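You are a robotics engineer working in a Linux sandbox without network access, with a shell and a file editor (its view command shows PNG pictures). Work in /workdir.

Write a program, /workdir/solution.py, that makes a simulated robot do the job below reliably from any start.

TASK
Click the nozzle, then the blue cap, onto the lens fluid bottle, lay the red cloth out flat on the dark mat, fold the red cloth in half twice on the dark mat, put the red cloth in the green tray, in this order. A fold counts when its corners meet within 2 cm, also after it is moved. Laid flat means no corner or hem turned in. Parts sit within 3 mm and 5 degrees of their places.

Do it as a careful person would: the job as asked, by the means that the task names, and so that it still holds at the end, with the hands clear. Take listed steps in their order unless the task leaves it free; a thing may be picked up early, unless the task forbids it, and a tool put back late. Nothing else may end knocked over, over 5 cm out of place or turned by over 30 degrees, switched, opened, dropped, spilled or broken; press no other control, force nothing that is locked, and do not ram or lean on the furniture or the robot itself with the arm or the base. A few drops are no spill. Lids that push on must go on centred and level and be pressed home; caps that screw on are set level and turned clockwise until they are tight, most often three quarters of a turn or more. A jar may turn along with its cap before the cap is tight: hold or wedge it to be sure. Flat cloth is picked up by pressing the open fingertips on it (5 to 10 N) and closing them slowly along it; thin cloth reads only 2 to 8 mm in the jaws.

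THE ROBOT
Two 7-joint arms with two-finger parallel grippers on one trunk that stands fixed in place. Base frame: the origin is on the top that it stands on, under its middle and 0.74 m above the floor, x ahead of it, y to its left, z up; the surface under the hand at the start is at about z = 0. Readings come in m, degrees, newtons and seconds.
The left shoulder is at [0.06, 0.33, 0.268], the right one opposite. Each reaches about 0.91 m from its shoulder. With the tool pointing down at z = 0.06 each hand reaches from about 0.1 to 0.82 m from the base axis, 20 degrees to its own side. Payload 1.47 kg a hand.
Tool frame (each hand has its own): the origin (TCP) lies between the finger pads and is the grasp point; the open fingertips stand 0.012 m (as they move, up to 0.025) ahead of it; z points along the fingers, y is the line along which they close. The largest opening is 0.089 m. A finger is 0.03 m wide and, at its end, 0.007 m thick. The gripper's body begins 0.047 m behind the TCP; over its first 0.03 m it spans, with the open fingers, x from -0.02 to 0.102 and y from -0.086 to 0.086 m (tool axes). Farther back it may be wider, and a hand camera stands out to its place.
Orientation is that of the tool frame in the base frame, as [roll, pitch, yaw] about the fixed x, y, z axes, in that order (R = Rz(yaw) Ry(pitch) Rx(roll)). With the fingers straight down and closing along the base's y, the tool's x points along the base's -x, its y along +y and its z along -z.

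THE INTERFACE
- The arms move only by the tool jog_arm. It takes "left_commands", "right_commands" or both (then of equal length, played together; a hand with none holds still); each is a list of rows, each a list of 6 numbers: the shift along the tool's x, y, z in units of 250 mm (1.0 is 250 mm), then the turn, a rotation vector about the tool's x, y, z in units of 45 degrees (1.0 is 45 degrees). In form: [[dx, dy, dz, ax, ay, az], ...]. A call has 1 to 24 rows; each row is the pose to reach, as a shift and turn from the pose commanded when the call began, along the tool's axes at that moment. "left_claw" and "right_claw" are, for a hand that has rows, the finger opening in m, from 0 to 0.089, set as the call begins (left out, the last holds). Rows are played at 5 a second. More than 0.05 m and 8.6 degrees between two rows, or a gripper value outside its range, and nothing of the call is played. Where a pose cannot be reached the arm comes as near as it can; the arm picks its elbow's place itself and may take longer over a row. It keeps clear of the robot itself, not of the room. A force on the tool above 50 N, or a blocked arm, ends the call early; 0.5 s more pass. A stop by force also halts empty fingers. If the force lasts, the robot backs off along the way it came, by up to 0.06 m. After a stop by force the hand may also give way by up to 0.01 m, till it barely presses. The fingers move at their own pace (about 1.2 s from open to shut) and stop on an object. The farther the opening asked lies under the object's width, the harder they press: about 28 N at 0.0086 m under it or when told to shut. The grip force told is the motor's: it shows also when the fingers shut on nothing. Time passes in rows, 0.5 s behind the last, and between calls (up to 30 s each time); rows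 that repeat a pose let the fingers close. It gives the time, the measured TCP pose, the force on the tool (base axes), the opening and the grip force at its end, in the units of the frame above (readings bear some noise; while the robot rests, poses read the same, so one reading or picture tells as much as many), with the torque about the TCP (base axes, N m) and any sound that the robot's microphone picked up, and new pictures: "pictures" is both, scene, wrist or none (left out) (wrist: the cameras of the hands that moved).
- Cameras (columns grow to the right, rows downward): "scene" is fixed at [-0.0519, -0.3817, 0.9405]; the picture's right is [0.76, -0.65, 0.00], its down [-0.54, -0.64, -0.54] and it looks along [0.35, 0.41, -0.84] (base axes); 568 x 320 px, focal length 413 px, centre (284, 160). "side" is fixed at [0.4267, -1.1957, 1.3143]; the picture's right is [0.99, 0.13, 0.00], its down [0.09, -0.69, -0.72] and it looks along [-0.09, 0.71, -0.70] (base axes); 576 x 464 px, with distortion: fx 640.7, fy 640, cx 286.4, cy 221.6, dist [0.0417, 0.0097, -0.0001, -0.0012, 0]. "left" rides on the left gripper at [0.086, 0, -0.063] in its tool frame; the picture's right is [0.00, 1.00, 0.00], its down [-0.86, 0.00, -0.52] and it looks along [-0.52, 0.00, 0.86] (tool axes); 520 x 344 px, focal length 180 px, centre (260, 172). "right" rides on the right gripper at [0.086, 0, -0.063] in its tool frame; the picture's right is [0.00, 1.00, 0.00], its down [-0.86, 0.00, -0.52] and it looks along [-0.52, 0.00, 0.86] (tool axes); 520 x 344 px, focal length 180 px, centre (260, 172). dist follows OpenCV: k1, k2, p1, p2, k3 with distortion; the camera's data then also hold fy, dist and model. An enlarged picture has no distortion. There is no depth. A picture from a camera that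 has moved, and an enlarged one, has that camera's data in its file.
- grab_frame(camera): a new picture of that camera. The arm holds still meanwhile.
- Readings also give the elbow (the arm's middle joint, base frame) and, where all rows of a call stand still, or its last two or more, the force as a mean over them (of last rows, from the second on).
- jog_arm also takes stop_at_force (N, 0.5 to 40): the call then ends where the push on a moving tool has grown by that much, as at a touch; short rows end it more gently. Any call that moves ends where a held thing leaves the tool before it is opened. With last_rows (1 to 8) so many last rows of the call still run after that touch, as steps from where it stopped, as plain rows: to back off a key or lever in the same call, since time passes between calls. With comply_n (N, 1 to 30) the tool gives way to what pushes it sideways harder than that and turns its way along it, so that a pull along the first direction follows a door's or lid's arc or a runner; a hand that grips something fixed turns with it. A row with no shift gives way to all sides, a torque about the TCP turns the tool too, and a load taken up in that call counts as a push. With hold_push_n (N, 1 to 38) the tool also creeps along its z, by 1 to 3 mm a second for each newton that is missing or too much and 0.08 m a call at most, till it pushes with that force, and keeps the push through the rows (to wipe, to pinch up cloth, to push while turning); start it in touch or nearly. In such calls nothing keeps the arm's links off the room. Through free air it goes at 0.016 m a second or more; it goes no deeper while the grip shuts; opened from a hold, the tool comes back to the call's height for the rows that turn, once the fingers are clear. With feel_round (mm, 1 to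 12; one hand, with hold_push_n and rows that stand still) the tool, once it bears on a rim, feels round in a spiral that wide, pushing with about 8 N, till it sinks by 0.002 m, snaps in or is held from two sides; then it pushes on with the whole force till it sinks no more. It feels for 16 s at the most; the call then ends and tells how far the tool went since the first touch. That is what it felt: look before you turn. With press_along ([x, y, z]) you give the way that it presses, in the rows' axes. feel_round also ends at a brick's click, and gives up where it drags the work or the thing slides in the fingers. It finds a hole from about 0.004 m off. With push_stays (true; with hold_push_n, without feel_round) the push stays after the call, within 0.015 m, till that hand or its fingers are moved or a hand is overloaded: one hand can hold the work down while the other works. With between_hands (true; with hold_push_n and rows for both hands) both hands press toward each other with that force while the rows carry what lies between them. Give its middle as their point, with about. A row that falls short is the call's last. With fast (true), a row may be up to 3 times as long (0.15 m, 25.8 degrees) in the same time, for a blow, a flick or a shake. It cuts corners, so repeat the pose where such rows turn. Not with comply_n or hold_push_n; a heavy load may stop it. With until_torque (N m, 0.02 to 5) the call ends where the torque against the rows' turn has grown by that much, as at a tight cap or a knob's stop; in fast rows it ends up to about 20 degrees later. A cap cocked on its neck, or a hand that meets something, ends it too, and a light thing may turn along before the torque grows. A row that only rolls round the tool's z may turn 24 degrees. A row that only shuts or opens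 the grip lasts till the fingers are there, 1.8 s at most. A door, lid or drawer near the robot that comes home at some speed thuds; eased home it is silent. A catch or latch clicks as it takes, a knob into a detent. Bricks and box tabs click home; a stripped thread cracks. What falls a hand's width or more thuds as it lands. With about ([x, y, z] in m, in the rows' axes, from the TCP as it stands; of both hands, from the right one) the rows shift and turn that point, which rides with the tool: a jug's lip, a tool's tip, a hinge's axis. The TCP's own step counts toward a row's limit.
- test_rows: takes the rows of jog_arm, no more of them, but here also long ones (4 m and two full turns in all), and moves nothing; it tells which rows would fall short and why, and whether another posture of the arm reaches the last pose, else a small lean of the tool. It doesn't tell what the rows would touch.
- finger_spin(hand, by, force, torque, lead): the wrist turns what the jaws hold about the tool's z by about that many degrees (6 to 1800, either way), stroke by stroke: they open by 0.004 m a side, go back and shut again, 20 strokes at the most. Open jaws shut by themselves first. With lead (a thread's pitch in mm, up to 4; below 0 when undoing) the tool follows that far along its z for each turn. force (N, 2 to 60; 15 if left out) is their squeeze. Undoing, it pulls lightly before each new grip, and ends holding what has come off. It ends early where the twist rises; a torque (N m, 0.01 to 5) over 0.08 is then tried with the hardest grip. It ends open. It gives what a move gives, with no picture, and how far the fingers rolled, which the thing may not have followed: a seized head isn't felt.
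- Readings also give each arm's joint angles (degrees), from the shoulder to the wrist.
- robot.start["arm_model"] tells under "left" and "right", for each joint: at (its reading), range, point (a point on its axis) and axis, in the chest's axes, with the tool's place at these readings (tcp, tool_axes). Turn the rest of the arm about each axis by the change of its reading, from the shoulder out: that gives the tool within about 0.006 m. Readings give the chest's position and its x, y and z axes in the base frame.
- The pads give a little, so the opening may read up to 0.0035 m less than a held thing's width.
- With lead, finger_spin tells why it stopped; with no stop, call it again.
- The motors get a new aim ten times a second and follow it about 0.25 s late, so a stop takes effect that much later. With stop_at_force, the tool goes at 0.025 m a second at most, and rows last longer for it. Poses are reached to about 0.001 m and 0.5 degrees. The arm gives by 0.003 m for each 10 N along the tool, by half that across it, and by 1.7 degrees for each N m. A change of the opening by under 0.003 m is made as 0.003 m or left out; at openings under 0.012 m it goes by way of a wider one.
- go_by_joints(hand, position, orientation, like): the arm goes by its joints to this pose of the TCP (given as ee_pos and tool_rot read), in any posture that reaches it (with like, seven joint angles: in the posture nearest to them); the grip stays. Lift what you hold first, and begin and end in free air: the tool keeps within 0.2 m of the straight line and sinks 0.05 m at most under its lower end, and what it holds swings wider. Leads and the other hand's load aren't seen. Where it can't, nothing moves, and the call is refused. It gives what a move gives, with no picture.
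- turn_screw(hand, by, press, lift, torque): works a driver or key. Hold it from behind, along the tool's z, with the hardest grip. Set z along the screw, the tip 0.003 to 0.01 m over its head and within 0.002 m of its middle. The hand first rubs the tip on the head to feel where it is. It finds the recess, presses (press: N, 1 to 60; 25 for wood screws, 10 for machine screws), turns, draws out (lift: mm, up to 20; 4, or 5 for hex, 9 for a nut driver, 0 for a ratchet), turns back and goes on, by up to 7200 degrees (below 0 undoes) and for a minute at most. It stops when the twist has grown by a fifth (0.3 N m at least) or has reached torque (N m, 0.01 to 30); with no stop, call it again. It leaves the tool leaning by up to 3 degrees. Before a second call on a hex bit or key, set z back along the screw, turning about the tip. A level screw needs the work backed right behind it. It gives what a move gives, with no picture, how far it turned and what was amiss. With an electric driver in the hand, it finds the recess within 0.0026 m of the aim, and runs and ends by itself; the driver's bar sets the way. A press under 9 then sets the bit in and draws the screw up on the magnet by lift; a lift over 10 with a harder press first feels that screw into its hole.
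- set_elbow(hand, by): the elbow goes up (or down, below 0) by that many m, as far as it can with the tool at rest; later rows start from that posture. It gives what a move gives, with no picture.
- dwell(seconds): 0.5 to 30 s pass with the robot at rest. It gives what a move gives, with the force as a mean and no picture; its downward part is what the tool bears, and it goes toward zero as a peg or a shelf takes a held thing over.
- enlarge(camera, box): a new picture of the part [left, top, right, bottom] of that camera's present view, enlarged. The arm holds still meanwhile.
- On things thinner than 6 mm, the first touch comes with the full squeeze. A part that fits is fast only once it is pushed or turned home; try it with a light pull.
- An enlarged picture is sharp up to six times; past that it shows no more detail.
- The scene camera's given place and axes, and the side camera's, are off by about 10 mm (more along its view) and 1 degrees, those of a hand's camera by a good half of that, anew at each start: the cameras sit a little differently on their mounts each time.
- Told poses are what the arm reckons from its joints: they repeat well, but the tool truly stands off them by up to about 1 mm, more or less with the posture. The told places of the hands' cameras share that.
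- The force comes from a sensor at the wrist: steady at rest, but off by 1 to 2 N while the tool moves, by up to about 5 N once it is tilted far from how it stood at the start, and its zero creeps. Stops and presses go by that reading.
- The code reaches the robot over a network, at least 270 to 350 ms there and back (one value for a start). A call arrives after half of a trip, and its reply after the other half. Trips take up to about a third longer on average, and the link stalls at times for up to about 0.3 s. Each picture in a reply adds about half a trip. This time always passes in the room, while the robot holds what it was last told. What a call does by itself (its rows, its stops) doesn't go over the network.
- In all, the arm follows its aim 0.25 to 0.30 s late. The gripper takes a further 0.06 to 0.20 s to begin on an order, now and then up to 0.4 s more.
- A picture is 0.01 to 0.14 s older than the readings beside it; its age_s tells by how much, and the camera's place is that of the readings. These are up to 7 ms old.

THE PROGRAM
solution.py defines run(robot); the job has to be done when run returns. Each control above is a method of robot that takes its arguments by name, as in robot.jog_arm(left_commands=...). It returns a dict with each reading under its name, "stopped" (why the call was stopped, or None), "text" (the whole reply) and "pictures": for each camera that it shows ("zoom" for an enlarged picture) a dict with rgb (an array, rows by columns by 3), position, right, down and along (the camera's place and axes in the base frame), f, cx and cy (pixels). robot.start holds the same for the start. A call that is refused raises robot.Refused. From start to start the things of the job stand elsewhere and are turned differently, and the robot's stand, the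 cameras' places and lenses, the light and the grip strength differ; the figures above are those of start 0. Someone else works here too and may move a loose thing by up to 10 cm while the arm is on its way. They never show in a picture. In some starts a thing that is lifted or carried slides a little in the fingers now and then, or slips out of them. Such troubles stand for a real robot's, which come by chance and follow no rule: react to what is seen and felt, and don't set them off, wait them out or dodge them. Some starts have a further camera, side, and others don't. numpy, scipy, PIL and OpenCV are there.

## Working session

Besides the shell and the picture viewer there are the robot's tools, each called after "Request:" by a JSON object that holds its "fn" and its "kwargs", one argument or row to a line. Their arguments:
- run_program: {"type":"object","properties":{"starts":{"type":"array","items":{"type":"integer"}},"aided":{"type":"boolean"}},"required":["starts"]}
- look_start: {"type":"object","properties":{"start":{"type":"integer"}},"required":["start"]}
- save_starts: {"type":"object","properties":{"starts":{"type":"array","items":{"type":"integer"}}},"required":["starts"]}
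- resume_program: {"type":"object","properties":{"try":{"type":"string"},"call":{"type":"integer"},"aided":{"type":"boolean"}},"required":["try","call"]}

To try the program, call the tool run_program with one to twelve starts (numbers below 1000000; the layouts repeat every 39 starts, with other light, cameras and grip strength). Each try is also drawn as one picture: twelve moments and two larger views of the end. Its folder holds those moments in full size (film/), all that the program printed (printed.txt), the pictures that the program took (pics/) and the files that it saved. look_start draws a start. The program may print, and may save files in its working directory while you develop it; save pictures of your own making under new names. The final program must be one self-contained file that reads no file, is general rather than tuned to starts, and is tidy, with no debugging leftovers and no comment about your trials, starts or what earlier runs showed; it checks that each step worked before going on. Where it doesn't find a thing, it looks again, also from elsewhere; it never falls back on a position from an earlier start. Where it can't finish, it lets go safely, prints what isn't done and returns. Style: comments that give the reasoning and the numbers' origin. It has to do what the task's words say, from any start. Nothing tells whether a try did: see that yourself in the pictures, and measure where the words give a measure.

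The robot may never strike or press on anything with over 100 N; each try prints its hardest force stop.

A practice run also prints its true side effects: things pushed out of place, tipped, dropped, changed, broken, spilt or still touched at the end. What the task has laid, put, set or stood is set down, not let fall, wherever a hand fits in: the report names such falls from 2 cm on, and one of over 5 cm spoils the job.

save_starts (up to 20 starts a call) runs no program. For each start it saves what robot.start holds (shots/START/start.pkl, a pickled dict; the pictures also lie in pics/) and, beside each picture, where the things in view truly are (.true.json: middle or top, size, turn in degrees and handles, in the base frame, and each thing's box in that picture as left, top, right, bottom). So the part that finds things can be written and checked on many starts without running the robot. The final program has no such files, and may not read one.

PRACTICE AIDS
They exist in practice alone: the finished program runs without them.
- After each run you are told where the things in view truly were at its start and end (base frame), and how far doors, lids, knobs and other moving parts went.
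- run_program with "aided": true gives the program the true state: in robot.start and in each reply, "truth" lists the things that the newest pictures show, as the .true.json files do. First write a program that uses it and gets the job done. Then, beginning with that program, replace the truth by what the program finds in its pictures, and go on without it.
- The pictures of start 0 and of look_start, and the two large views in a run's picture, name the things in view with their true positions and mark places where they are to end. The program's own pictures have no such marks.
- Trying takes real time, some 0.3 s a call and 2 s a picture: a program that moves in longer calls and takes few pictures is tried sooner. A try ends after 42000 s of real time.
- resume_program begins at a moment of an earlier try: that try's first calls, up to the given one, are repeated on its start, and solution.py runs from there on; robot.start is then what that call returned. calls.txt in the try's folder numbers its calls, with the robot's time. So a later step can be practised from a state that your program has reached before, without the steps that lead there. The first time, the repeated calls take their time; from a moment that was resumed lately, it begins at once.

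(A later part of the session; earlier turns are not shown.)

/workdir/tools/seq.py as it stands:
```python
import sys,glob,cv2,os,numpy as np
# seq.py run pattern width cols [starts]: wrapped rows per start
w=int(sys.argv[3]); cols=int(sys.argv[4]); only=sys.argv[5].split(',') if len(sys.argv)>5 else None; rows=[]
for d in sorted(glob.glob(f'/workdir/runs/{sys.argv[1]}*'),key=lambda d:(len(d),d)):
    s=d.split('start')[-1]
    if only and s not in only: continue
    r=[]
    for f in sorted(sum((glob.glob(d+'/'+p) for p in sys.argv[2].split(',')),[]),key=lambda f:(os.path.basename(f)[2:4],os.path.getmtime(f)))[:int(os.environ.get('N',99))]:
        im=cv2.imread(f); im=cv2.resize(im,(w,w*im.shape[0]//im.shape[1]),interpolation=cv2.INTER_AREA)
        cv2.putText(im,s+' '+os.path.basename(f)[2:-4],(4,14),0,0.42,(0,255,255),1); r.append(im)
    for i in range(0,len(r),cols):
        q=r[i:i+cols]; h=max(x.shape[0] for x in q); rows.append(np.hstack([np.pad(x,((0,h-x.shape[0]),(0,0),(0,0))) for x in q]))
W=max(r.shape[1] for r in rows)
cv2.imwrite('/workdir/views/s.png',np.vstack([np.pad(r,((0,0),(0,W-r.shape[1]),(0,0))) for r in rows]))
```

View /workdir/views/s.png

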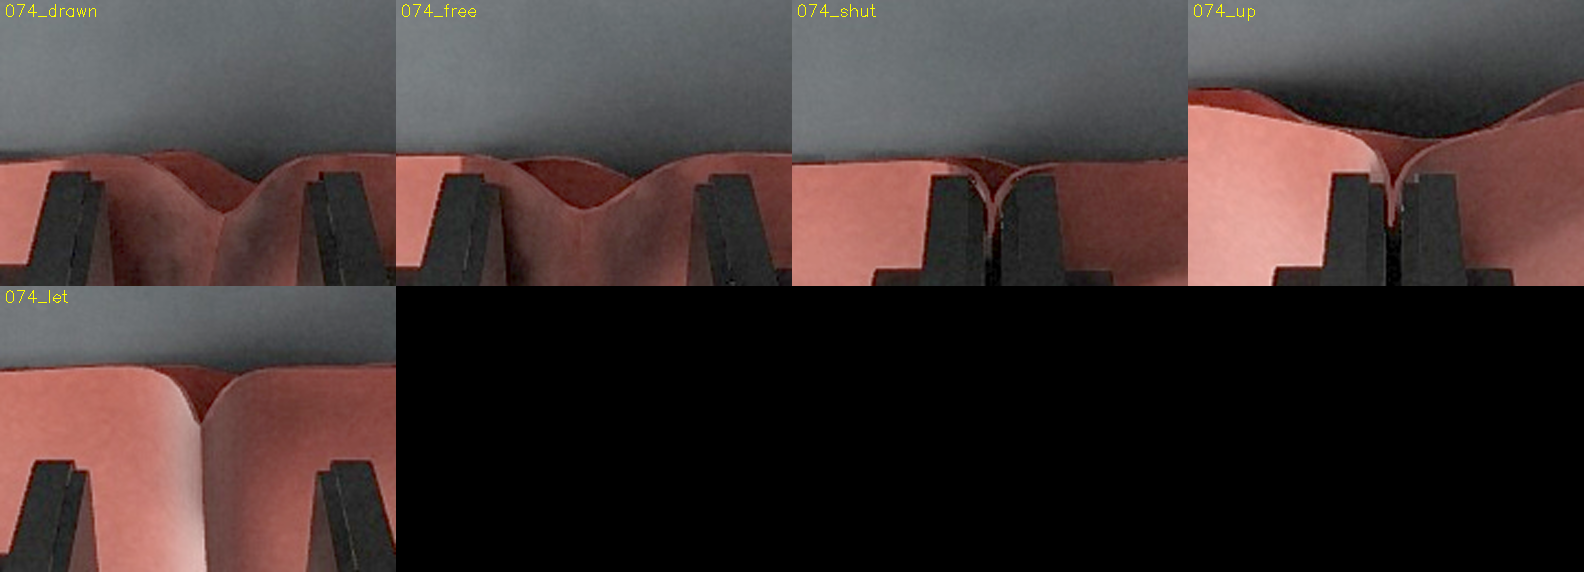

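```bash
cd /workdir
N=27 python3 tools/seq.py 061 'v_*flat*' 175 9 22,23,25; for s in 22 23 25; do echo == $s; grep -E "^(LOOK|PAIR|FETCH|SWEEP|SMOOTH|TAUT|SKEW)" runs/061_start$s/log.txt | awk '/^LOOK/{printf "\n%s t%d a%s:",$2,$7,$9;next} /^PAIR/{printf " P(%s,%s,%s,%s)",$2,$3,$4,substr($8,1,1);next} /^TAUT/{printf " T%s",$2; if(NF<4) printf "!";next} {printf " %s",$1}' | tr '\n' '|' ; echo; done
```

```text
== 22
|1 t42 a0.288: P(3,h,0.17,F) T0.139|2 t99 a0.340: P(2,h,0.17,F) T0.255|3 t152 a0.390: P(0,h,0.17,F) T0.152|4 t204 a0.324: P(0,2,0.27,F) T0.335|5 t256 a0.417: P(None,2,0.3,F) T0.327|6 t306 a0.383: FETCH|7 t345 a0.342: P(None,2,0.27,F) T0.234|8 t399 a0.610: P(2,None,0.23,F) T0.204|9 t450 a0.716: P(None,None,0.22,F) T0.190|10 t504 a0.734: P(None,0,0.23,F) T0.185|11 t569 a0.626: P(1,2,0.23,F) T0.181|12 t624 a0.652: P(1,None,0.29,F) T0.256|13 t678 a0.454: FETCH|14 t716 a0.514: P(None,None,0.28,F) T0.221|15 t771 a0.603: P(None,None,0.24,F) T0.173|16 t831 a0.366: P(2,h,0.15,F) T0.175|17 t894 a0.596: P(None,0,0.24,F) T0.200|18 t951 a0.615: P(0,1,0.25,F) T0.210|19 t1005 a0.718: P(None,None,0.25,F) T0.194|20 t1057 a0.757: P(3,None,0.26,F) T0.224|21 t1108 a0.735: P(3,2,0.28,F) T0.238|22 t1165 a0.859: P(c2,c3,0.25,F) T0.239|23 t1219 a0.933:
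== 23
|1 t39 a0.315: FETCH|2 t80 a0.334: P(3,h,0.17,F) T0.127|3 t129 a0.456: P(0,3,0.21,F) T0.195|4 t179 a0.638: P(0,None,0.31,F) T0.254|5 t239 a0.457: P(None,3,0.22,F) T0.231|6 t286 a0.586: P(None,None,0.2,F) T0.195|7 t345 a0.580: FETCH|8 t382 a0.282: P(None,h,0.17,F) T0.159|9 t439 a0.394: P(0,h,0.14,F) T0.127|10 t492 a0.658: P(None,0,0.25,F) T0.232|11 t540 a0.619: P(0,h,0.15,F) T0.138|12 t598 a0.400: P(0,h,0.17,F) T0.143|13 t651 a0.612: P(None,None,0.27,F) T0.202|14 t704 a0.476: FETCH|15 t775 a0.375: P(0,h,0.15,F) T0.135|16 t832 a0.395: P(0,h,0.17,F) T0.145|17 t885 a0.758: P(1,0,0.26,F) T0.232|18 t936 a0.929: SWEEP SMOOTH|19 t965 a0.984: SWEEP|20 t992 a0.980: SWEEP|21 t1020 a0.974: P(c2,c3,0.28,F) T0.264|22 t1067 a0.999: SWEEP|23 t1094 a0.976: SWEEP|24 t1122 a0.984: SWEEP|25 t1149 a0.983: P(c0,c1,0.29,T) T0.272|26 t1203 a0.811:
== 25
|1 t40 a0.281: P(3,h,0.17,F) T0.182|2 t100 a0.451: P(0,2,0.26,F) T0.335|3 t156 a0.394: P(3,h,0.17,F) T0.175|4 t207 a0.405: P(3,2,0.25,F) T0.209|5 t263 a0.411: FETCH|6 t369 a0.342: P(3,2,0.22,F) T0.173|7 t422 a0.333: P(2,h,0.17,F) T0.155|8 t474 a0.377: P(3,h,0.17,F) T0.175|9 t527 a0.780: P(c0,c1,0.23,F) T0.296|10 t579 a0.890: SWEEP|11 t616 a0.862: SWEEP|12 t649 a0.857: SWEEP|13 t679 a0.865: P(c2,c3,0.25,F) T0.179|14 t735 a0.848: SWEEP|15 t764 a0.857: SWEEP SMOOTH|16 t780 a0.887: SWEEP SMOOTH|17 t811 a0.887: SWEEP|18 t840 a0.880: SWEEP|19 t871 a0.877: SWEEP SMOOTH|20 t887 a0.888: P(c3,c0,0.25,T) T0.234|21 t936 a0.738: SWEEP|22 t966 a0.734: P(c3,c0,0.26,F) T0.216|23 t1018 a0.748: P(None,None,0.25,F) T0.200|24 t1071 a0.787: P(c2,c3,0.26,F) T0.241|25 t1124 a0.842: SWEEP|26 t1154 a0.844: SWEEP|27 t1187 a0.828: P(c2,c3,0.25,T) T0.241|28 t1245 a0.613:
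```

View /workdir/views/s.png

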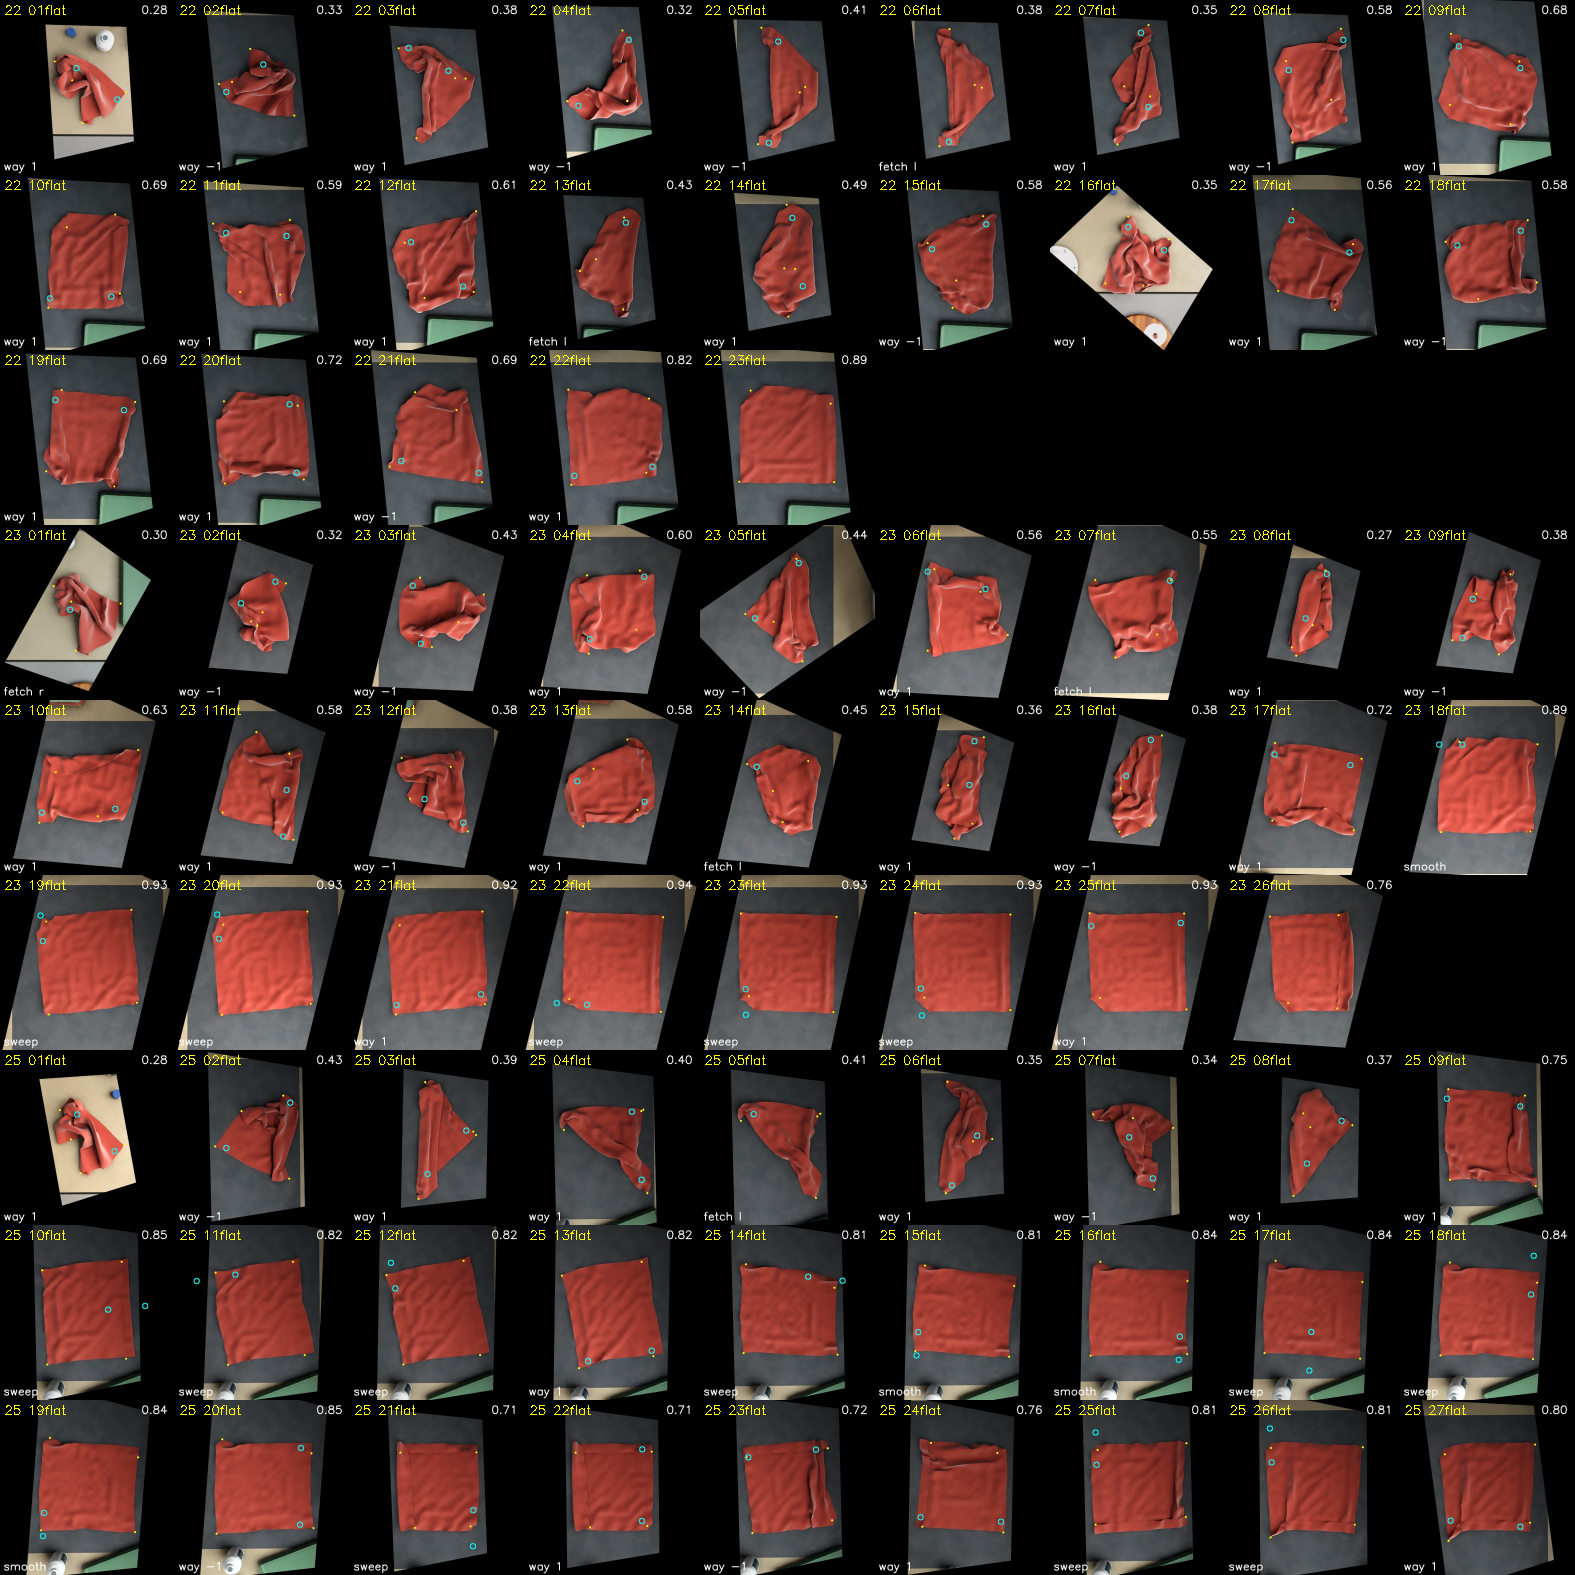

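```bash
cd /workdir && wc -l dev/{motion,vision,space,clothsee,things,bench,assemble,cloth,flatten,fold,main}.py && cat build.sh && cat dev/fold.py
```

```text
   233 dev/motion.py
   226 dev/vision.py
    78 dev/space.py
   173 dev/clothsee.py
   137 dev/things.py
   147 dev/bench.py
   347 dev/assemble.py
   218 dev/cloth.py
   457 dev/flatten.py
   264 dev/fold.py
    65 dev/main.py
  2345 total
#!/bin/sh
# ./build.sh rNN  -> dev build;  ./build.sh clean -> final build
cd /workdir; f=""; for p in motion vision space clothsee things bench assemble cloth flatten fold main; do f="$f dev/$p.py"; done
if [ "$1" = clean ]; then cat $f | grep -v '#DEV' | sed -e 's/view(tag=[^)]*)/view()/' -e 's/def view(self, tag="")/def view(self)/' > solution.py; python3 tools/names.py solution.py all
else for p in devtools aid3 hooks "$@"; do f="$f dev/$p.py"; done; cat $f > solution.py; python3 tools/names.py solution.py; fi
python3 -m py_compile solution.py


class Folder(ClothWork):
    """Folds the flat cloth twice and takes it to the tray.

    Each fold pinches the middle line at both ends and lifts it: the halves then hang face to face,
    corner on corner, and are drawn down onto the mat together.
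    """

    def __init__(self, bench):
        super().__init__(bench)
        self.loose = []     # where the cloth's own corners lie while it is folded

    def fold_path(self, poses, ridge, end, thickness, tilt):
        """Two-hand poses that lift a pinched ridge, turn it to an azimuth and lay it down at `end`.

        Where the layers bend out of the jaws, the upper ones take the shorter way and so stick out
        behind. The fingers are therefore tipped back at the end, which lessens that bend.
        """
        way, turn, middle = heading(ridge - 90), wrap(ridge - bearing(poses)), midpoint(poses)
        hang = [carried(poses, middle + (end - way * 0.235 - middle) * t, 0.20, turn * t) for t in np.linspace(0, 1, 4)]
        # The fingertips' distance before the ridge's last place, their height and their share of the tilt.
        lay = ((0.235, 0.165, 0), (0.225, 0.135, 0), (0.16, 0.115, 0), (0.065, thickness + 0.03, 1), (0.022, thickness + 0.003, 1))
        lay = lay_variant(thickness)  #DEV
        lay = [{hand: tipped(pose, -way * tilt * share, height) for hand, pose in carried(poses, end - way * before, 0, turn).items()}
               for before, height, share in lay]
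        # Going on a little with the jaws ajar, the rear finger brushes the ridge down.
        return hang, lay, {hand: pose.but(xy=pose.xy + way * 0.033, z=pose.z + 0.004) for hand, pose in lay[-1].items()}

    def lay_fold(self, poses, ridge, end, thickness, tilt):
        bench, way = self.bench, heading(ridge - 90)
        hang, lay, brush = self.fold_path(poses, ridge, end, thickness, tilt)
        hang = trial_lays(self, poses, ridge, end, thickness, tilt, hang)  #DEV
        self.carry(hang + lay[:1], speed=0.1, turn=25, rest=3)
        offsets(self, "hung", way)  #DEV
        self.carry(lay[1:], speed=0.12, turn=30, rest=1)
        offsets(self, "laid", way)  #DEV
        bench.stay(HANDS, 2, claw=0.022)
        bench.move(by_hand([brush, carried(brush, midpoint(brush), 0.09)]), speed=0.08)
        bench.move(above(carried(hang[-1], midpoint(brush) - way * 0.04, CLEAR)))
        offsets(self, "released", way)  #DEV
        self.room.things["cloth"] = end - way * SIDE / 4
        return way

    def strip_places(self):
        """Ridge azimuths and places for the first fold that keep the strip on the mat and free, best first."""
        mat, places = self.room.mat, []
        # The strip is left aslant, so that for the second fold the hands stand side by side.
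        for ridge in (105, 115, 125, 133):
            for middle in mat.middle + np.mgrid[-0.04:0.09:0.02, -0.09:0.08:0.02].reshape(2, -1).T:
                strip = Rectangle(middle, ridge, (SIDE, SIDE / 2))
                rim = np.linspace(strip.corners(), np.roll(strip.corners(), 1, axis=0), 6)
                if mat.outside(rim).max() < -0.015 and self.room.tray.outside(rim).min() > 0.025 \
                        and strip.outside(self.room.things["bottle"]) > 0.06:
                    places.append((dist(middle, (0.41, 0.14)) + abs(ridge - 125) / 300, ridge, middle))
        return [(ridge, middle + heading(ridge - 90) * SIDE / 4) for _, ridge, middle in sorted(places, key=lambda p: p[0])]

    def plan_strip(self, shape, tilt):
        """Grips, ridge azimuth and place for the first fold, or None."""
        grips = []
        for side in range(4):
            start, end = shape.lane(side, 0.5)
            across = unit(end - start)
            first, last = shape.span(start, end)
            ends = [start + across * run for run in (last - 0.015, first + 0.015)]
            for flips in ((0, 180), (180, 180), (0, 0), (180, 0)):
                poses = {hand: astride(hand, xy, azimuth(across) + flip) for hand, xy, flip in zip(HANDS, ends, flips)}
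                if abs(wrap(azimuth(across) - 115)) < 70 and self.grip_room(poses) > 0.002:
                    grips.append(poses)
        for ridge, end in self.strip_places():
            for poses in sorted(grips, key=lambda poses: abs(wrap(bearing(poses) - ridge))):
                hang, lay, brush = self.fold_path(poses, ridge, end, 0.006, tilt)
                if all(self.path_room([step]) > 0.001 for step in (brush, lay[0], lay[2], hang[0])):
                    return poses, ridge, end
        return None

    def fold_once(self, shape):
        """Fold the flat cloth to a strip; returns the direction of its closed edge, or None."""
        for tilt in (35, 20, 0):
            plan = self.plan_strip(shape, tilt)
            if plan is not None:
                break
        else:
            return None
        poses, ridge, end = plan
        LOG("FOLD1", ridge, end, round(bearing(poses)), "tilt", tilt); sort_corners(self, shape, poses)  #DEV
        mark(self, [p.xy for p in poses.values()], "fold1")  #DEV
        if not self.take_ridge(poses, [0.0008] * 4):
            return None
        self.room.ridge = float(np.clip(min(map(self.bench.opening, HANDS)), 0.0018, 0.0024))
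        self.carry([carried(poses, midpoint(poses), 0.10)], speed=0.1, rest=1)
        offsets(self, "tent", heading(bearing(poses) - 90))  #DEV
        return self.lay_fold(carried(poses, midpoint(poses), 0.10, wider=0.003), ridge, end, 0.006, tilt)

    def take_ridge(self, poses, least):
        """Pinch with both hands until each holds a ridge, the right one at least as thick as told for that try.

        From 6 mm on, a piece of cloth is wedged flat across the jaws. The hands try again on the very
        spot, where the cloth has a crease by then; a new look would only add another beside it.
        """
        bench, push = self.bench, 7
        self.hover(poses)
        for thickness in least:
            self.set_on(poses, RIDGE)
            bench.stay(HANDS, 3, hold_push_n=push)
            self.draw_in(poses, push)
            if len(self.shut(HANDS)) < 2:
                push = min(push + 4, 15)
            elif max(map(bench.opening, HANDS)) < 0.006 and bench.opening("right") >= thickness:
                return True
            self.let_out(HANDS, opening=RIDGE + 0.004)
        self.withdraw(HANDS)
        return False

    def plan_packet(self, poses, tilt):
        """Ridge azimuth and place for the second fold, so that the packet faces a free way to the tray."""
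        mat, tray, options = self.room.mat, self.room.tray, []
        for ridge in range(-10, 50, 5):
            way = heading(ridge - 90)
            for middle in mat.middle + np.mgrid[-0.10:0.14:0.03, -0.15:0.12:0.03].reshape(2, -1).T:
                packet = Rectangle(middle, ridge, (SIDE / 2, SIDE / 2))
                end, course = middle + way * SIDE / 4, azimuth(tray.middle - middle)
                route = np.linspace(middle - way * 0.12, tray.middle, 12)
                if mat.outside(packet.corners()).max() > -0.015 or tray.outside(end) < 0.09 or mat.outside(route[0]) > 0:
                    continue
                near = np.linalg.norm(route - self.room.things["bottle"], axis=1).min()
                cost = abs(wrap(course - azimuth(way))) + 0.5 * abs(wrap(course - tray.yaw, 90)) \
                    + 40 * dist(middle, tray.middle) + 2000 * max(0, 0.14 - near) + 1.3 * max(0, 25 - ridge)
                options.append((cost, ridge, end))
        for cost, ridge, end in sorted(options, key=lambda option: option[0]):
            hang, lay, brush = self.fold_path(poses, ridge, end, 0.012, tilt)
            if all(self.path_room([step]) > 0.002 for step in [brush] + lay[::-1] + hang):
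                LOG("PACKET cost %.0f" % cost, ridge, end, "turn %.0f" % wrap(azimuth(tray.middle - end) - ridge + 90), "tilt", tilt)  #DEV
                return ridge, end, 0.012, tilt
        return None

    def strip_line(self, shape, closed, share=0.5):
        """The middles of the strip's open and closed edge."""
        start, end = shape.lane(self.closed_side(shape, closed), share)
        return [start + unit(end - start) * run for run in shape.span(start, end)]

    def strip_grips(self, shape, closed, inset=0.013):
        """(room, grips) across the strip's middle: the left hand at its closed edge, the right at its open one."""
        hem, edge = self.strip_line(shape, closed)
        across, options = unit(edge - hem), []
        for lean, flip in np.ndindex(6, 2):
            # The hands stand only 0.14 m apart, so the left one leans away.
            poses = {"left": astride("left", edge - across * 0.015, azimuth(across), -across * (2 + 4 * lean)),
                     "right": astride("right", hem + across * inset, azimuth(across) + 180 * flip)}
            room = self.grip_room(poses)
            options.append((min(room, 0.008) - lean / 1000 + flip / 2000, room, poses))
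        return max(options, key=lambda option: option[0])[1:]

    def fold_again(self, shape, closed):
        """Fold the strip to a packet; returns the direction of the new closed edge, or None if the grip was poor."""
        room, poses = self.strip_grips(shape, closed)
        plan = next(filter(None, (self.plan_packet(poses, tilt) for tilt in (40, 25, 15, 0))), None)
        LOG("FOLD2", "room %.3f" % room, "lean", [p.lean.round() for p in poses.values()], "ridge %.0f" % bearing(poses)); sort_corners(self, shape, poses)  #DEV
        if room < -0.003 or plan is None:
            raise Setback("the hands have no room at the strip")
        mark(self, [p.xy for p in poses.values()], "fold2"); V.strip = (shape, closed)  #DEV
        # Often the jaws squeeze the inner layer out of the ridge at the open edge; the opening tells.
        # With all of it in the jaws they read twice as much as for one layer, with its tip a quarter more.
        if not self.take_ridge(poses, self.room.ridge * np.repeat((1.7, 1.45, 1.2), (5, 3, 4))):
            return None
        self.carry([carried(poses, midpoint(poses), 0.085)], speed=0.08, rest=1)
        offsets(self, "tent", heading(bearing(poses) - 90))  #DEV
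        return self.lay_fold(poses, *plan)

    def view_strip(self, closed):
        shape = self.view(tag="strip")
        self.loose = list(np.roll(shape.corners, -self.closed_side(shape, closed), axis=0)[2:])
        return shape

    def view_packet(self, front):
        shape = self.view(tag="packet")
        # The hems that the right hand held lie on the packet's right side, as it faces forward.
        self.loose = [min(shape.corners, key=lambda corner: corner @ (front + left_of(front)))]
        return shape

    def fold_twice(self, shape):
        """Fold the flat cloth to a packet; returns its shape and the direction of its closed edge."""
        self.loose = []
        closed = self.fold_once(shape)
        if closed is None:
            raise Setback("the first fold could not be picked up")
        for count in range(3):
            shape = self.view_strip(closed)
            result(self, shape, "strip" if count == 0 else "again")  #DEV
            if not shape.is_strip(0.004 if count else 0.0):
                raise Setback("the first fold is askew")
            try:
                front = self.fold_again(shape, closed)
            except Setback as setback:
                print("Trying again:", setback)
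                continue
            if front is not None:
                return self.view_packet(front), front
        raise Setback("the strip could not be picked up")

    @staticmethod
    def closed_side(shape, front):
        return max(range(4), key=lambda side: unit(np.diff(shape.lane(side, 0.5), axis=0)[0]) @ front)

    def tray_path(self, grip, front, length, tilt):
        """Poses that draw a packet, held at its front and so long behind the grip, low over the tray's rim."""
        tray, way = self.room.tray, unit(self.room.tray.middle - grip.xy)
        turn, path = wrap(azimuth(way) - azimuth(front)), []
        for xy in np.linspace(grip.xy, tray.middle + way * (length / 2 - 0.018), 16)[1:]:
            # Lower than 0.08 m the packet snags on the rim and takes the light tray along.
            run, coming = dist(xy, grip.xy), (xy - tray.middle) @ way < 0
            z = min(0.05 + run * 0.6, np.interp(tray.outside(xy), (-0.1, -0.04), (0.05, 0.10)) if coming else 0.05)
            pose = Pose(xy, z, grip.yaw + turn * (1 - np.exp(-run / 0.1)))
            path.append(self.room.off_wall("right", tipped(pose, -way * tilt * min(run / 0.15, 1), z - FINGERTIP)))
        return path[:-1] + [path[-1].but(z=path[-1].z - 0.005)], way

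    def to_tray(self, shape, front, depth=0.02):
        """Take the packet by the middle of its closed edge and draw it into the tray; returns that way, or None."""
        bench, hand = self.bench, "right"
        back, edge = shape.lane(self.closed_side(shape, front), 0.5)
        front = unit(edge - back)
        first, last = shape.span(back, edge)
        opening, options = 0.03, []
        for turn, tilt in itertools.product((90, -90), (35, 20, 0)):
            # One finger stands off the cloth and scoops the edge up against the other, which stays where it is.
            pose = astride(hand, back + front * (last - depth + opening / 2), azimuth(front) + turn, -front * 10)
            shut = pose.but(xy=pose.xy - front * (opening - 0.0055) / 2)
            path, way = self.tray_path(shut, front, (shut.xy - back) @ front - first, tilt)
            room = min(self.room.margin({hand: step}) for step in [pose] + path)
            options.append((min(room, 0.003) + room / 100 + tilt / 20000, room, pose, shut, path, way, tilt))
        _, room, pose, shut, path, way, tilt = max(options, key=lambda option: option[0])
        mark(self, [pose.xy], "carry"); LOG("CARRY room %.3f" % room, "tilt", tilt, "lean", path[-1].lean)  #DEV
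        if room < -0.005:
            return None
        offsets(self, "c0", front)  #DEV
        self.hover({hand: pose})
        self.set_on({hand: pose}, opening, 0.018)
        bench.stay([hand], 2, hold_push_n=4)
        for share in (0.5, 1.0):
            bench.move({hand: pose.toward(shut, share).but(z=bench.aim[hand].z)},
                       rest=1, hold_push_n=4, claw=opening - share * (opening - 0.0055))
        if not self.shut([hand]):
            self.unpinch([hand])
            return None
        offsets(self, "c1", front)  #DEV
        self.carry([{hand: step} for step in path], speed=0.06, rest=1)
        offsets(self, "c2", way)  #DEV
        bench.stay([hand], 2, claw=0.022)
        clear = path[-1].but(xy=path[-1].xy + way * 0.02, z=path[-1].z + 0.002)
        bench.move({hand: [self.room.off_wall(hand, step) for step in (clear, clear.but(z=CLEAR, lean=(0, 0)))]}, speed=0.1)
        offsets(self, "c3", way)  #DEV
        self.room.things["cloth"] = path[-1].xy - way * 0.06
        return way

    def stow(self, shape, front):
        """Put the packet in the tray; returns its shape there."""
        self.bench.find_tray()
        for depth in (0.02, 0.026, 0.032):
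            way = self.to_tray(shape, front, depth)
            shape = self.view_packet(front if way is None else way)
            if way is not None:
                result(self, shape, "tray")  #DEV
                return shape
        raise Setback("the packet could not be picked up")
```

```bash
cd /workdir && cat dev/cloth.py dev/main.py
```

```text
# The cloth bends in lengths of about 15 mm. Fingers set this far apart raise a sharp ridge even when
# they stand 7 mm off; from 50 mm a piece may wedge flat across the jaws, and at 34 mm none rises.
RIDGE = 0.043


def midpoint(poses):
    return (poses["left"].xy + poses["right"].xy) / 2


def bearing(poses):
    """Azimuth of the line from the right hand to the left."""
    return azimuth(poses["left"].xy - poses["right"].xy)


def width(poses):
    return dist(poses["left"].xy, poses["right"].xy)


def carried(poses, middle, z, turn=0.0, wider=0.0):
    """Two hands moved as one body: turned about their middle, which goes to a new place."""
    spin = np.array([heading(turn), left_of(heading(turn))]).T
    offsets = {hand: spin @ (pose.xy - midpoint(poses)) for hand, pose in poses.items()}
    return {hand: Pose(middle + offsets[hand] + unit(offsets[hand]) * wider / 2, z, pose.yaw + turn, spin @ pose.lean)
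            for hand, pose in poses.items()}


def tipped(pose, lean, height):
    """The hand leant further about its fingertips, which go to this height."""
    leant = pose.but(lean=pose.lean + lean)
    p = np.array([*(pose.p + FINGERTIP * pose.R[:, 2])[:2], height]) - FINGERTIP * leant.R[:, 2]
    return leant.but(xy=p, z=p[2])


def upright(poses):
    """The hands stood up straight over their fingertips."""
    return {hand: pose.but(xy=pose.xy + FINGERTIP * pose.R[:2, 2], lean=(0, 0)) for hand, pose in poses.items()}


def eased(poses):
    """The poses, leant as far as the arms need to reach them and to keep clear of each other."""
    poses = {hand: within_reach(hand, pose) for hand, pose in poses.items()}
    if len(poses) < 2:
        return poses
    # It is the wrist of the arm that is stretched out the more that can keep back.
    hand = "right" if arm_radius("right", poses["right"].xy) > arm_radius("left", poses["left"].xy) - 0.15 else "left"
    pose, other = poses[hand], body(OTHER[hand], poses[OTHER[hand]])
    way = heading(arm_azimuth(hand, pose.xy) + (25 if hand == "right" else -10))
    for lean in range(0, 25, 3):
        leant = tipped(pose, way * lean, pose.z + FINGERTIP * pose.R[2, 2])
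        if gap(other, body(hand, leant)) > (0.008 if hand == "right" else 0.025):
            break
    return {**poses, hand: leant}


def above(poses):
    """Where hands come to their grips and leave them: high over them, and close hands 6 cm farther apart."""
    if len(poses) == 2:
        return eased(carried(poses, midpoint(poses), CLEAR, wider=np.clip(0.27 - width(poses), 0, 0.06)))
    return {hand: within_reach(hand, pose.but(z=CLEAR)) for hand, pose in poses.items()}


def by_hand(steps):
    """A list of steps, each with a pose for every hand at work, as a list of poses for each hand."""
    steps = [eased(step) for step in steps]
    return {hand: [step[hand] for step in steps] for hand in steps[0]}


def strain(poses):
    """A small cost for leaning and for wrists far from the middle of their range, in m of room."""
    return sum(np.linalg.norm(pose.lean) / 5000 + abs(pose.yaw - arm_azimuth(hand, pose.xy)) / 100000
               for hand, pose in poses.items())


class ClothWork:
    """What all work on the cloth needs: seeing it, pinching it and letting it go."""

    def __init__(self, bench):
        self.bench, self.room = bench, bench.room
        self.trail = []

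    def view(self, tag=""):
        """The cloth's shape, from above and enlarged."""
        bench, mat = self.bench, self.room.mat
        around = self.room.things["cloth"]
        for turn in (20, -25, 70, 0):
            hand = "right" if around[1] < mat.middle[1] - 0.24 else "left"
            yaw = arm_azimuth(hand, around) + (turn if hand == "left" else -turn)
            picture = bench.look(hand, around, 0.42, yaw)
            shape = find_cloth(picture, mat, around, 0.4, 0.002)
            if shape is None:
                around = mat.middle if hand == "right" else mat.middle - (0.1, 0.45)
                continue
            around = self.room.things["cloth"] = shape.middle
            if shape.whole:
                break
        if shape is None:
            raise Failed("the red cloth is nowhere in sight")
        picture = bench.close_up(hand, picture, at_height(shape.line, 0.002))
        shape = find_cloth(picture, mat, shape.middle, 0.26) or shape
        label(self, shape, picture, hand, tag)  #DEV
        return shape

    def hover(self, poses):
        """Bring the hands over their grips, first the one with the freer way; a hand with none waits aside."""
        bench, over = self.bench, above(poses)

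        def room(hand):
            return gap(body(hand, over[hand]), body(OTHER[hand], bench.aim[OTHER[hand]]))

        for hand in HANDS:
            if hand not in poses or (len(poses) == 2 and max(map(room, HANDS)) < 0.08):
                bench.park(hand)
        if not all(bench.go(hand, over[hand]) for hand in sorted(over, key=room, reverse=True)):
            raise Setback("a hand could not get over the cloth")

    def set_on(self, poses, opening, thickness=0.012):
        """Set the fingertips, opened so far, on the cloth."""
        low = {hand: pose.but(z=0.05) for hand, pose in poses.items()}
        self.bench.move(low, claw=opening, rest=1)
        if self.shortfall(low) > 0.008:
            self.withdraw(poses)
            raise Setback("a hand could not get down to the cloth")
        for hand, pose in poses.items():
            self.bench.touch(hand, pose, thickness)
        self.trail = [{hand: self.bench.aim[hand].but(z=0.05) for hand in HANDS}]

    def shortfall(self, poses):
        return max(dist(self.bench.aim[hand].p, pose.p) for hand, pose in poses.items())

    def carry(self, steps, **options):
        """Take the held cloth through these steps. If the arms can't, it goes back the way it came and is let go."""
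        self.bench.move(by_hand(steps), **options)
        off = [self.shortfall(eased(step)) for step in steps]
        if off[-1] < 0.012:
            self.trail += steps
            return
        back = [{hand: step[hand] for hand in steps[0]} for step in self.trail + steps[:int(np.argmin(off))]][::-1]
        self.bench.move(by_hand(back), speed=0.12)
        self.unpinch(list(steps[0]))
        raise Setback("the arms could not go all the way with the cloth")

    def nip(self, poses, opening, push, rows):
        """Set the open fingertips on the cloth, press for so many rows, and shut them; returns the hands that hold it."""
        self.set_on(poses, opening)
        if rows:
            self.bench.stay(poses, rows, hold_push_n=push)
        self.bench.stay(poses, 2, hold_push_n=push, claw=0.0055)
        return self.shut(poses)

    def pinch(self, poses, layered=False):
        """Pinch up the cloth under each hand; returns the hands that hold it.

        A hand that gets nothing tries once more: wider, firmer and a little farther in. Where the
        cloth lies in layers, a hand tries until it has the top one alone; a firm push favours that.
        """
        held = self.nip(poses, 0.045, 6, 0)
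        empty = {hand: pose.but(xy=pose.xy + 0.007 * unit(self.room.things["cloth"] - pose.xy))
                 for hand, pose in poses.items() if hand not in held}
        if empty:
            self.nip(empty, 0.06, 9, 2)
        for _ in range(4 * layered):
            thick = {hand: pose for hand, pose in poses.items()
                     if not 0.0006 < self.bench.opening(hand) < 1.12 * self.room.ridge}
            if thick:
                self.let_out(thick, opening=0.049)
                self.nip(thick, 0.045, 12, 3)
        return self.holding(poses)

    def draw_in(self, poses, push, steps=3, start=RIDGE, stop=0.0055):
        """Close the fingers in steps along the cloth, under a push that has built up before."""
        for opening in np.linspace(start, stop, steps + 1)[1:]:
            self.bench.move({hand: pose.but(z=self.bench.aim[hand].z) for hand, pose in poses.items()},
                            rest=1, hold_push_n=push, claw=opening)

    def shut(self, hands):
        self.bench.stay(hands, claw=0.0)
        self.bench.shift(hands, up=0.02, speed=0.1, rest=1)
        LOG("PINCH", [(h, self.bench.opening(h), self.bench.reading[h + "_grasp_force"]) for h in hands])  #DEV
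        return self.holding(hands)

    def holding(self, hands):
        # One layer of cloth reads about 1 mm in the jaws.
        return [hand for hand in hands if self.bench.opening(hand) > 0.0006]

    def let_out(self, hands, way=(0.0, 0.0), opening=0.055):
        """Open under a light push, the rear finger standing still: that draws the ridge out flat again."""
        bench, goals = self.bench, {}
        bench.move({hand: bench.aim[hand].but(z=FINGERTIP + 0.005) for hand in hands}, speed=0.1)
        bench.stay(hands, 2, hold_push_n=5)
        for hand in hands:
            pose = bench.aim[hand]
            jaws = heading(pose.yaw + 90)
            goals[hand] = pose.but(xy=pose.xy + jaws * 0.45 * opening * np.clip(1.6 * jaws @ way, -1, 1))
        bench.move(goals, speed=0.03, rest=2, claw=opening, hold_push_n=5)

    def unpinch(self, hands, way=(0.0, 0.0)):
        self.let_out(hands, way)
        self.withdraw(hands)

    def withdraw(self, hands):
        self.bench.shift(hands, up=0.04, speed=0.1)
        self.bench.move(above({hand: self.bench.aim[hand] for hand in hands}), claw=OPEN)

    def grip_room(self, poses):
        """The least room that the hands have at these grips and on their way down; a hand with none waits aside."""
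        waiting = self.bench.parking
        room = self.room.margin({**waiting, **poses})
        return min(room, self.room.margin({**waiting, **above(poses)}) + 0.005) if room > -0.01 else room

    def path_room(self, steps):
        """The least room that the hands, and the cloth that hangs between them, have along a path."""
        room = []
        for step in steps:
            line = np.linspace(step["left"].xy, step["right"].xy, 12)
            near = np.linalg.norm(line - self.room.things["bottle"], axis=1).min()
            room += [self.room.margin(eased(step)), near - 0.05 if step["left"].z < 0.35 else 1]
        return min(room)


def cloth_into_tray(bench, done):
    """Lay the cloth flat, fold it and stow it. A fold that comes out askew is opened and made anew."""
    flattener, folder = Flattener(bench), Folder(bench)
    for _ in range(10):
        del done[2:]
        shape = flattener.lay_flat(folder.loose)
        done.append(STEPS[2])
        result(folder, shape, "flat")  #DEV
        try:
            shape, front = folder.fold_twice(shape)
            result(folder, shape, "packet")  #DEV
            if shape.box[1] < 0.175: probe_data(folder, shape, (-25, 14, 22, 30, 40, 80))  #DEV
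            if redo(bench): raise Setback("redo")  #DEV
            if not shape.is_packet():
                raise Setback("the second fold is askew")
            done.append(STEPS[3])
            shape = folder.stow(shape, front)
            if not shape.is_packet() or bench.room.tray.outside(shape.line).max() > 0.005:
                raise Setback("the packet has slipped on its way to the tray")
            if again(bench): raise Setback("again")  #DEV
            return done.append(STEPS[4])
        except Setback as setback:
            print("Trying again:", setback)
    raise Failed("the cloth's corners would not meet")


def clear_hands(bench):
    """Set down whatever a hand still holds, and take both hands up and aside."""
    for hand in HANDS:
        try:
            if 0.0006 < bench.opening(hand) < 0.03:
                bench.touch(hand, bench.aim[hand])
                bench.stay([hand], 2, claw=0.045)
            bench.rise([hand], max(CLEAR, bench.aim[hand].z))
        except bench.robot.Refused as refusal:
            print(f"The {hand} hand can't rise: {refusal}")
    for hand in HANDS:
        bench.park(hand)


STEPS = ("click the nozzle onto the bottle", "click the blue cap on", "lay the cloth out flat",
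         "fold the cloth twice", "put the cloth in the tray")


def run(robot):
    robot = Spy(robot)  #DEV
    bench, done = Bench(robot), []
    try:
        bench.survey()
        assembler = Assembler(bench)
        for part, step in zip((NOZZLE, CAP), STEPS):
            if skip_assembly(bench): done.append(step); continue  #DEV
            assembler.fit(part)
            check(assembler, "DONE")  #DEV
            done.append(step)
        # The search for the cloth begins on the right hand's side of the table.
        bench.room.things["cloth"] = bench.room.mat.middle + (-0.1, -0.45)
        cloth_into_tray(bench, done)
    except (Failed, robot.Refused) as problem:
        print(f"Stopped: {problem}. Not done: {'; '.join(STEPS[len(done):])}.")
    except Exception: LOG("EXC", traceback.format_exc()); print("BUG")  #DEV
    clear_hands(bench)
    finish(bench)  #DEV
```

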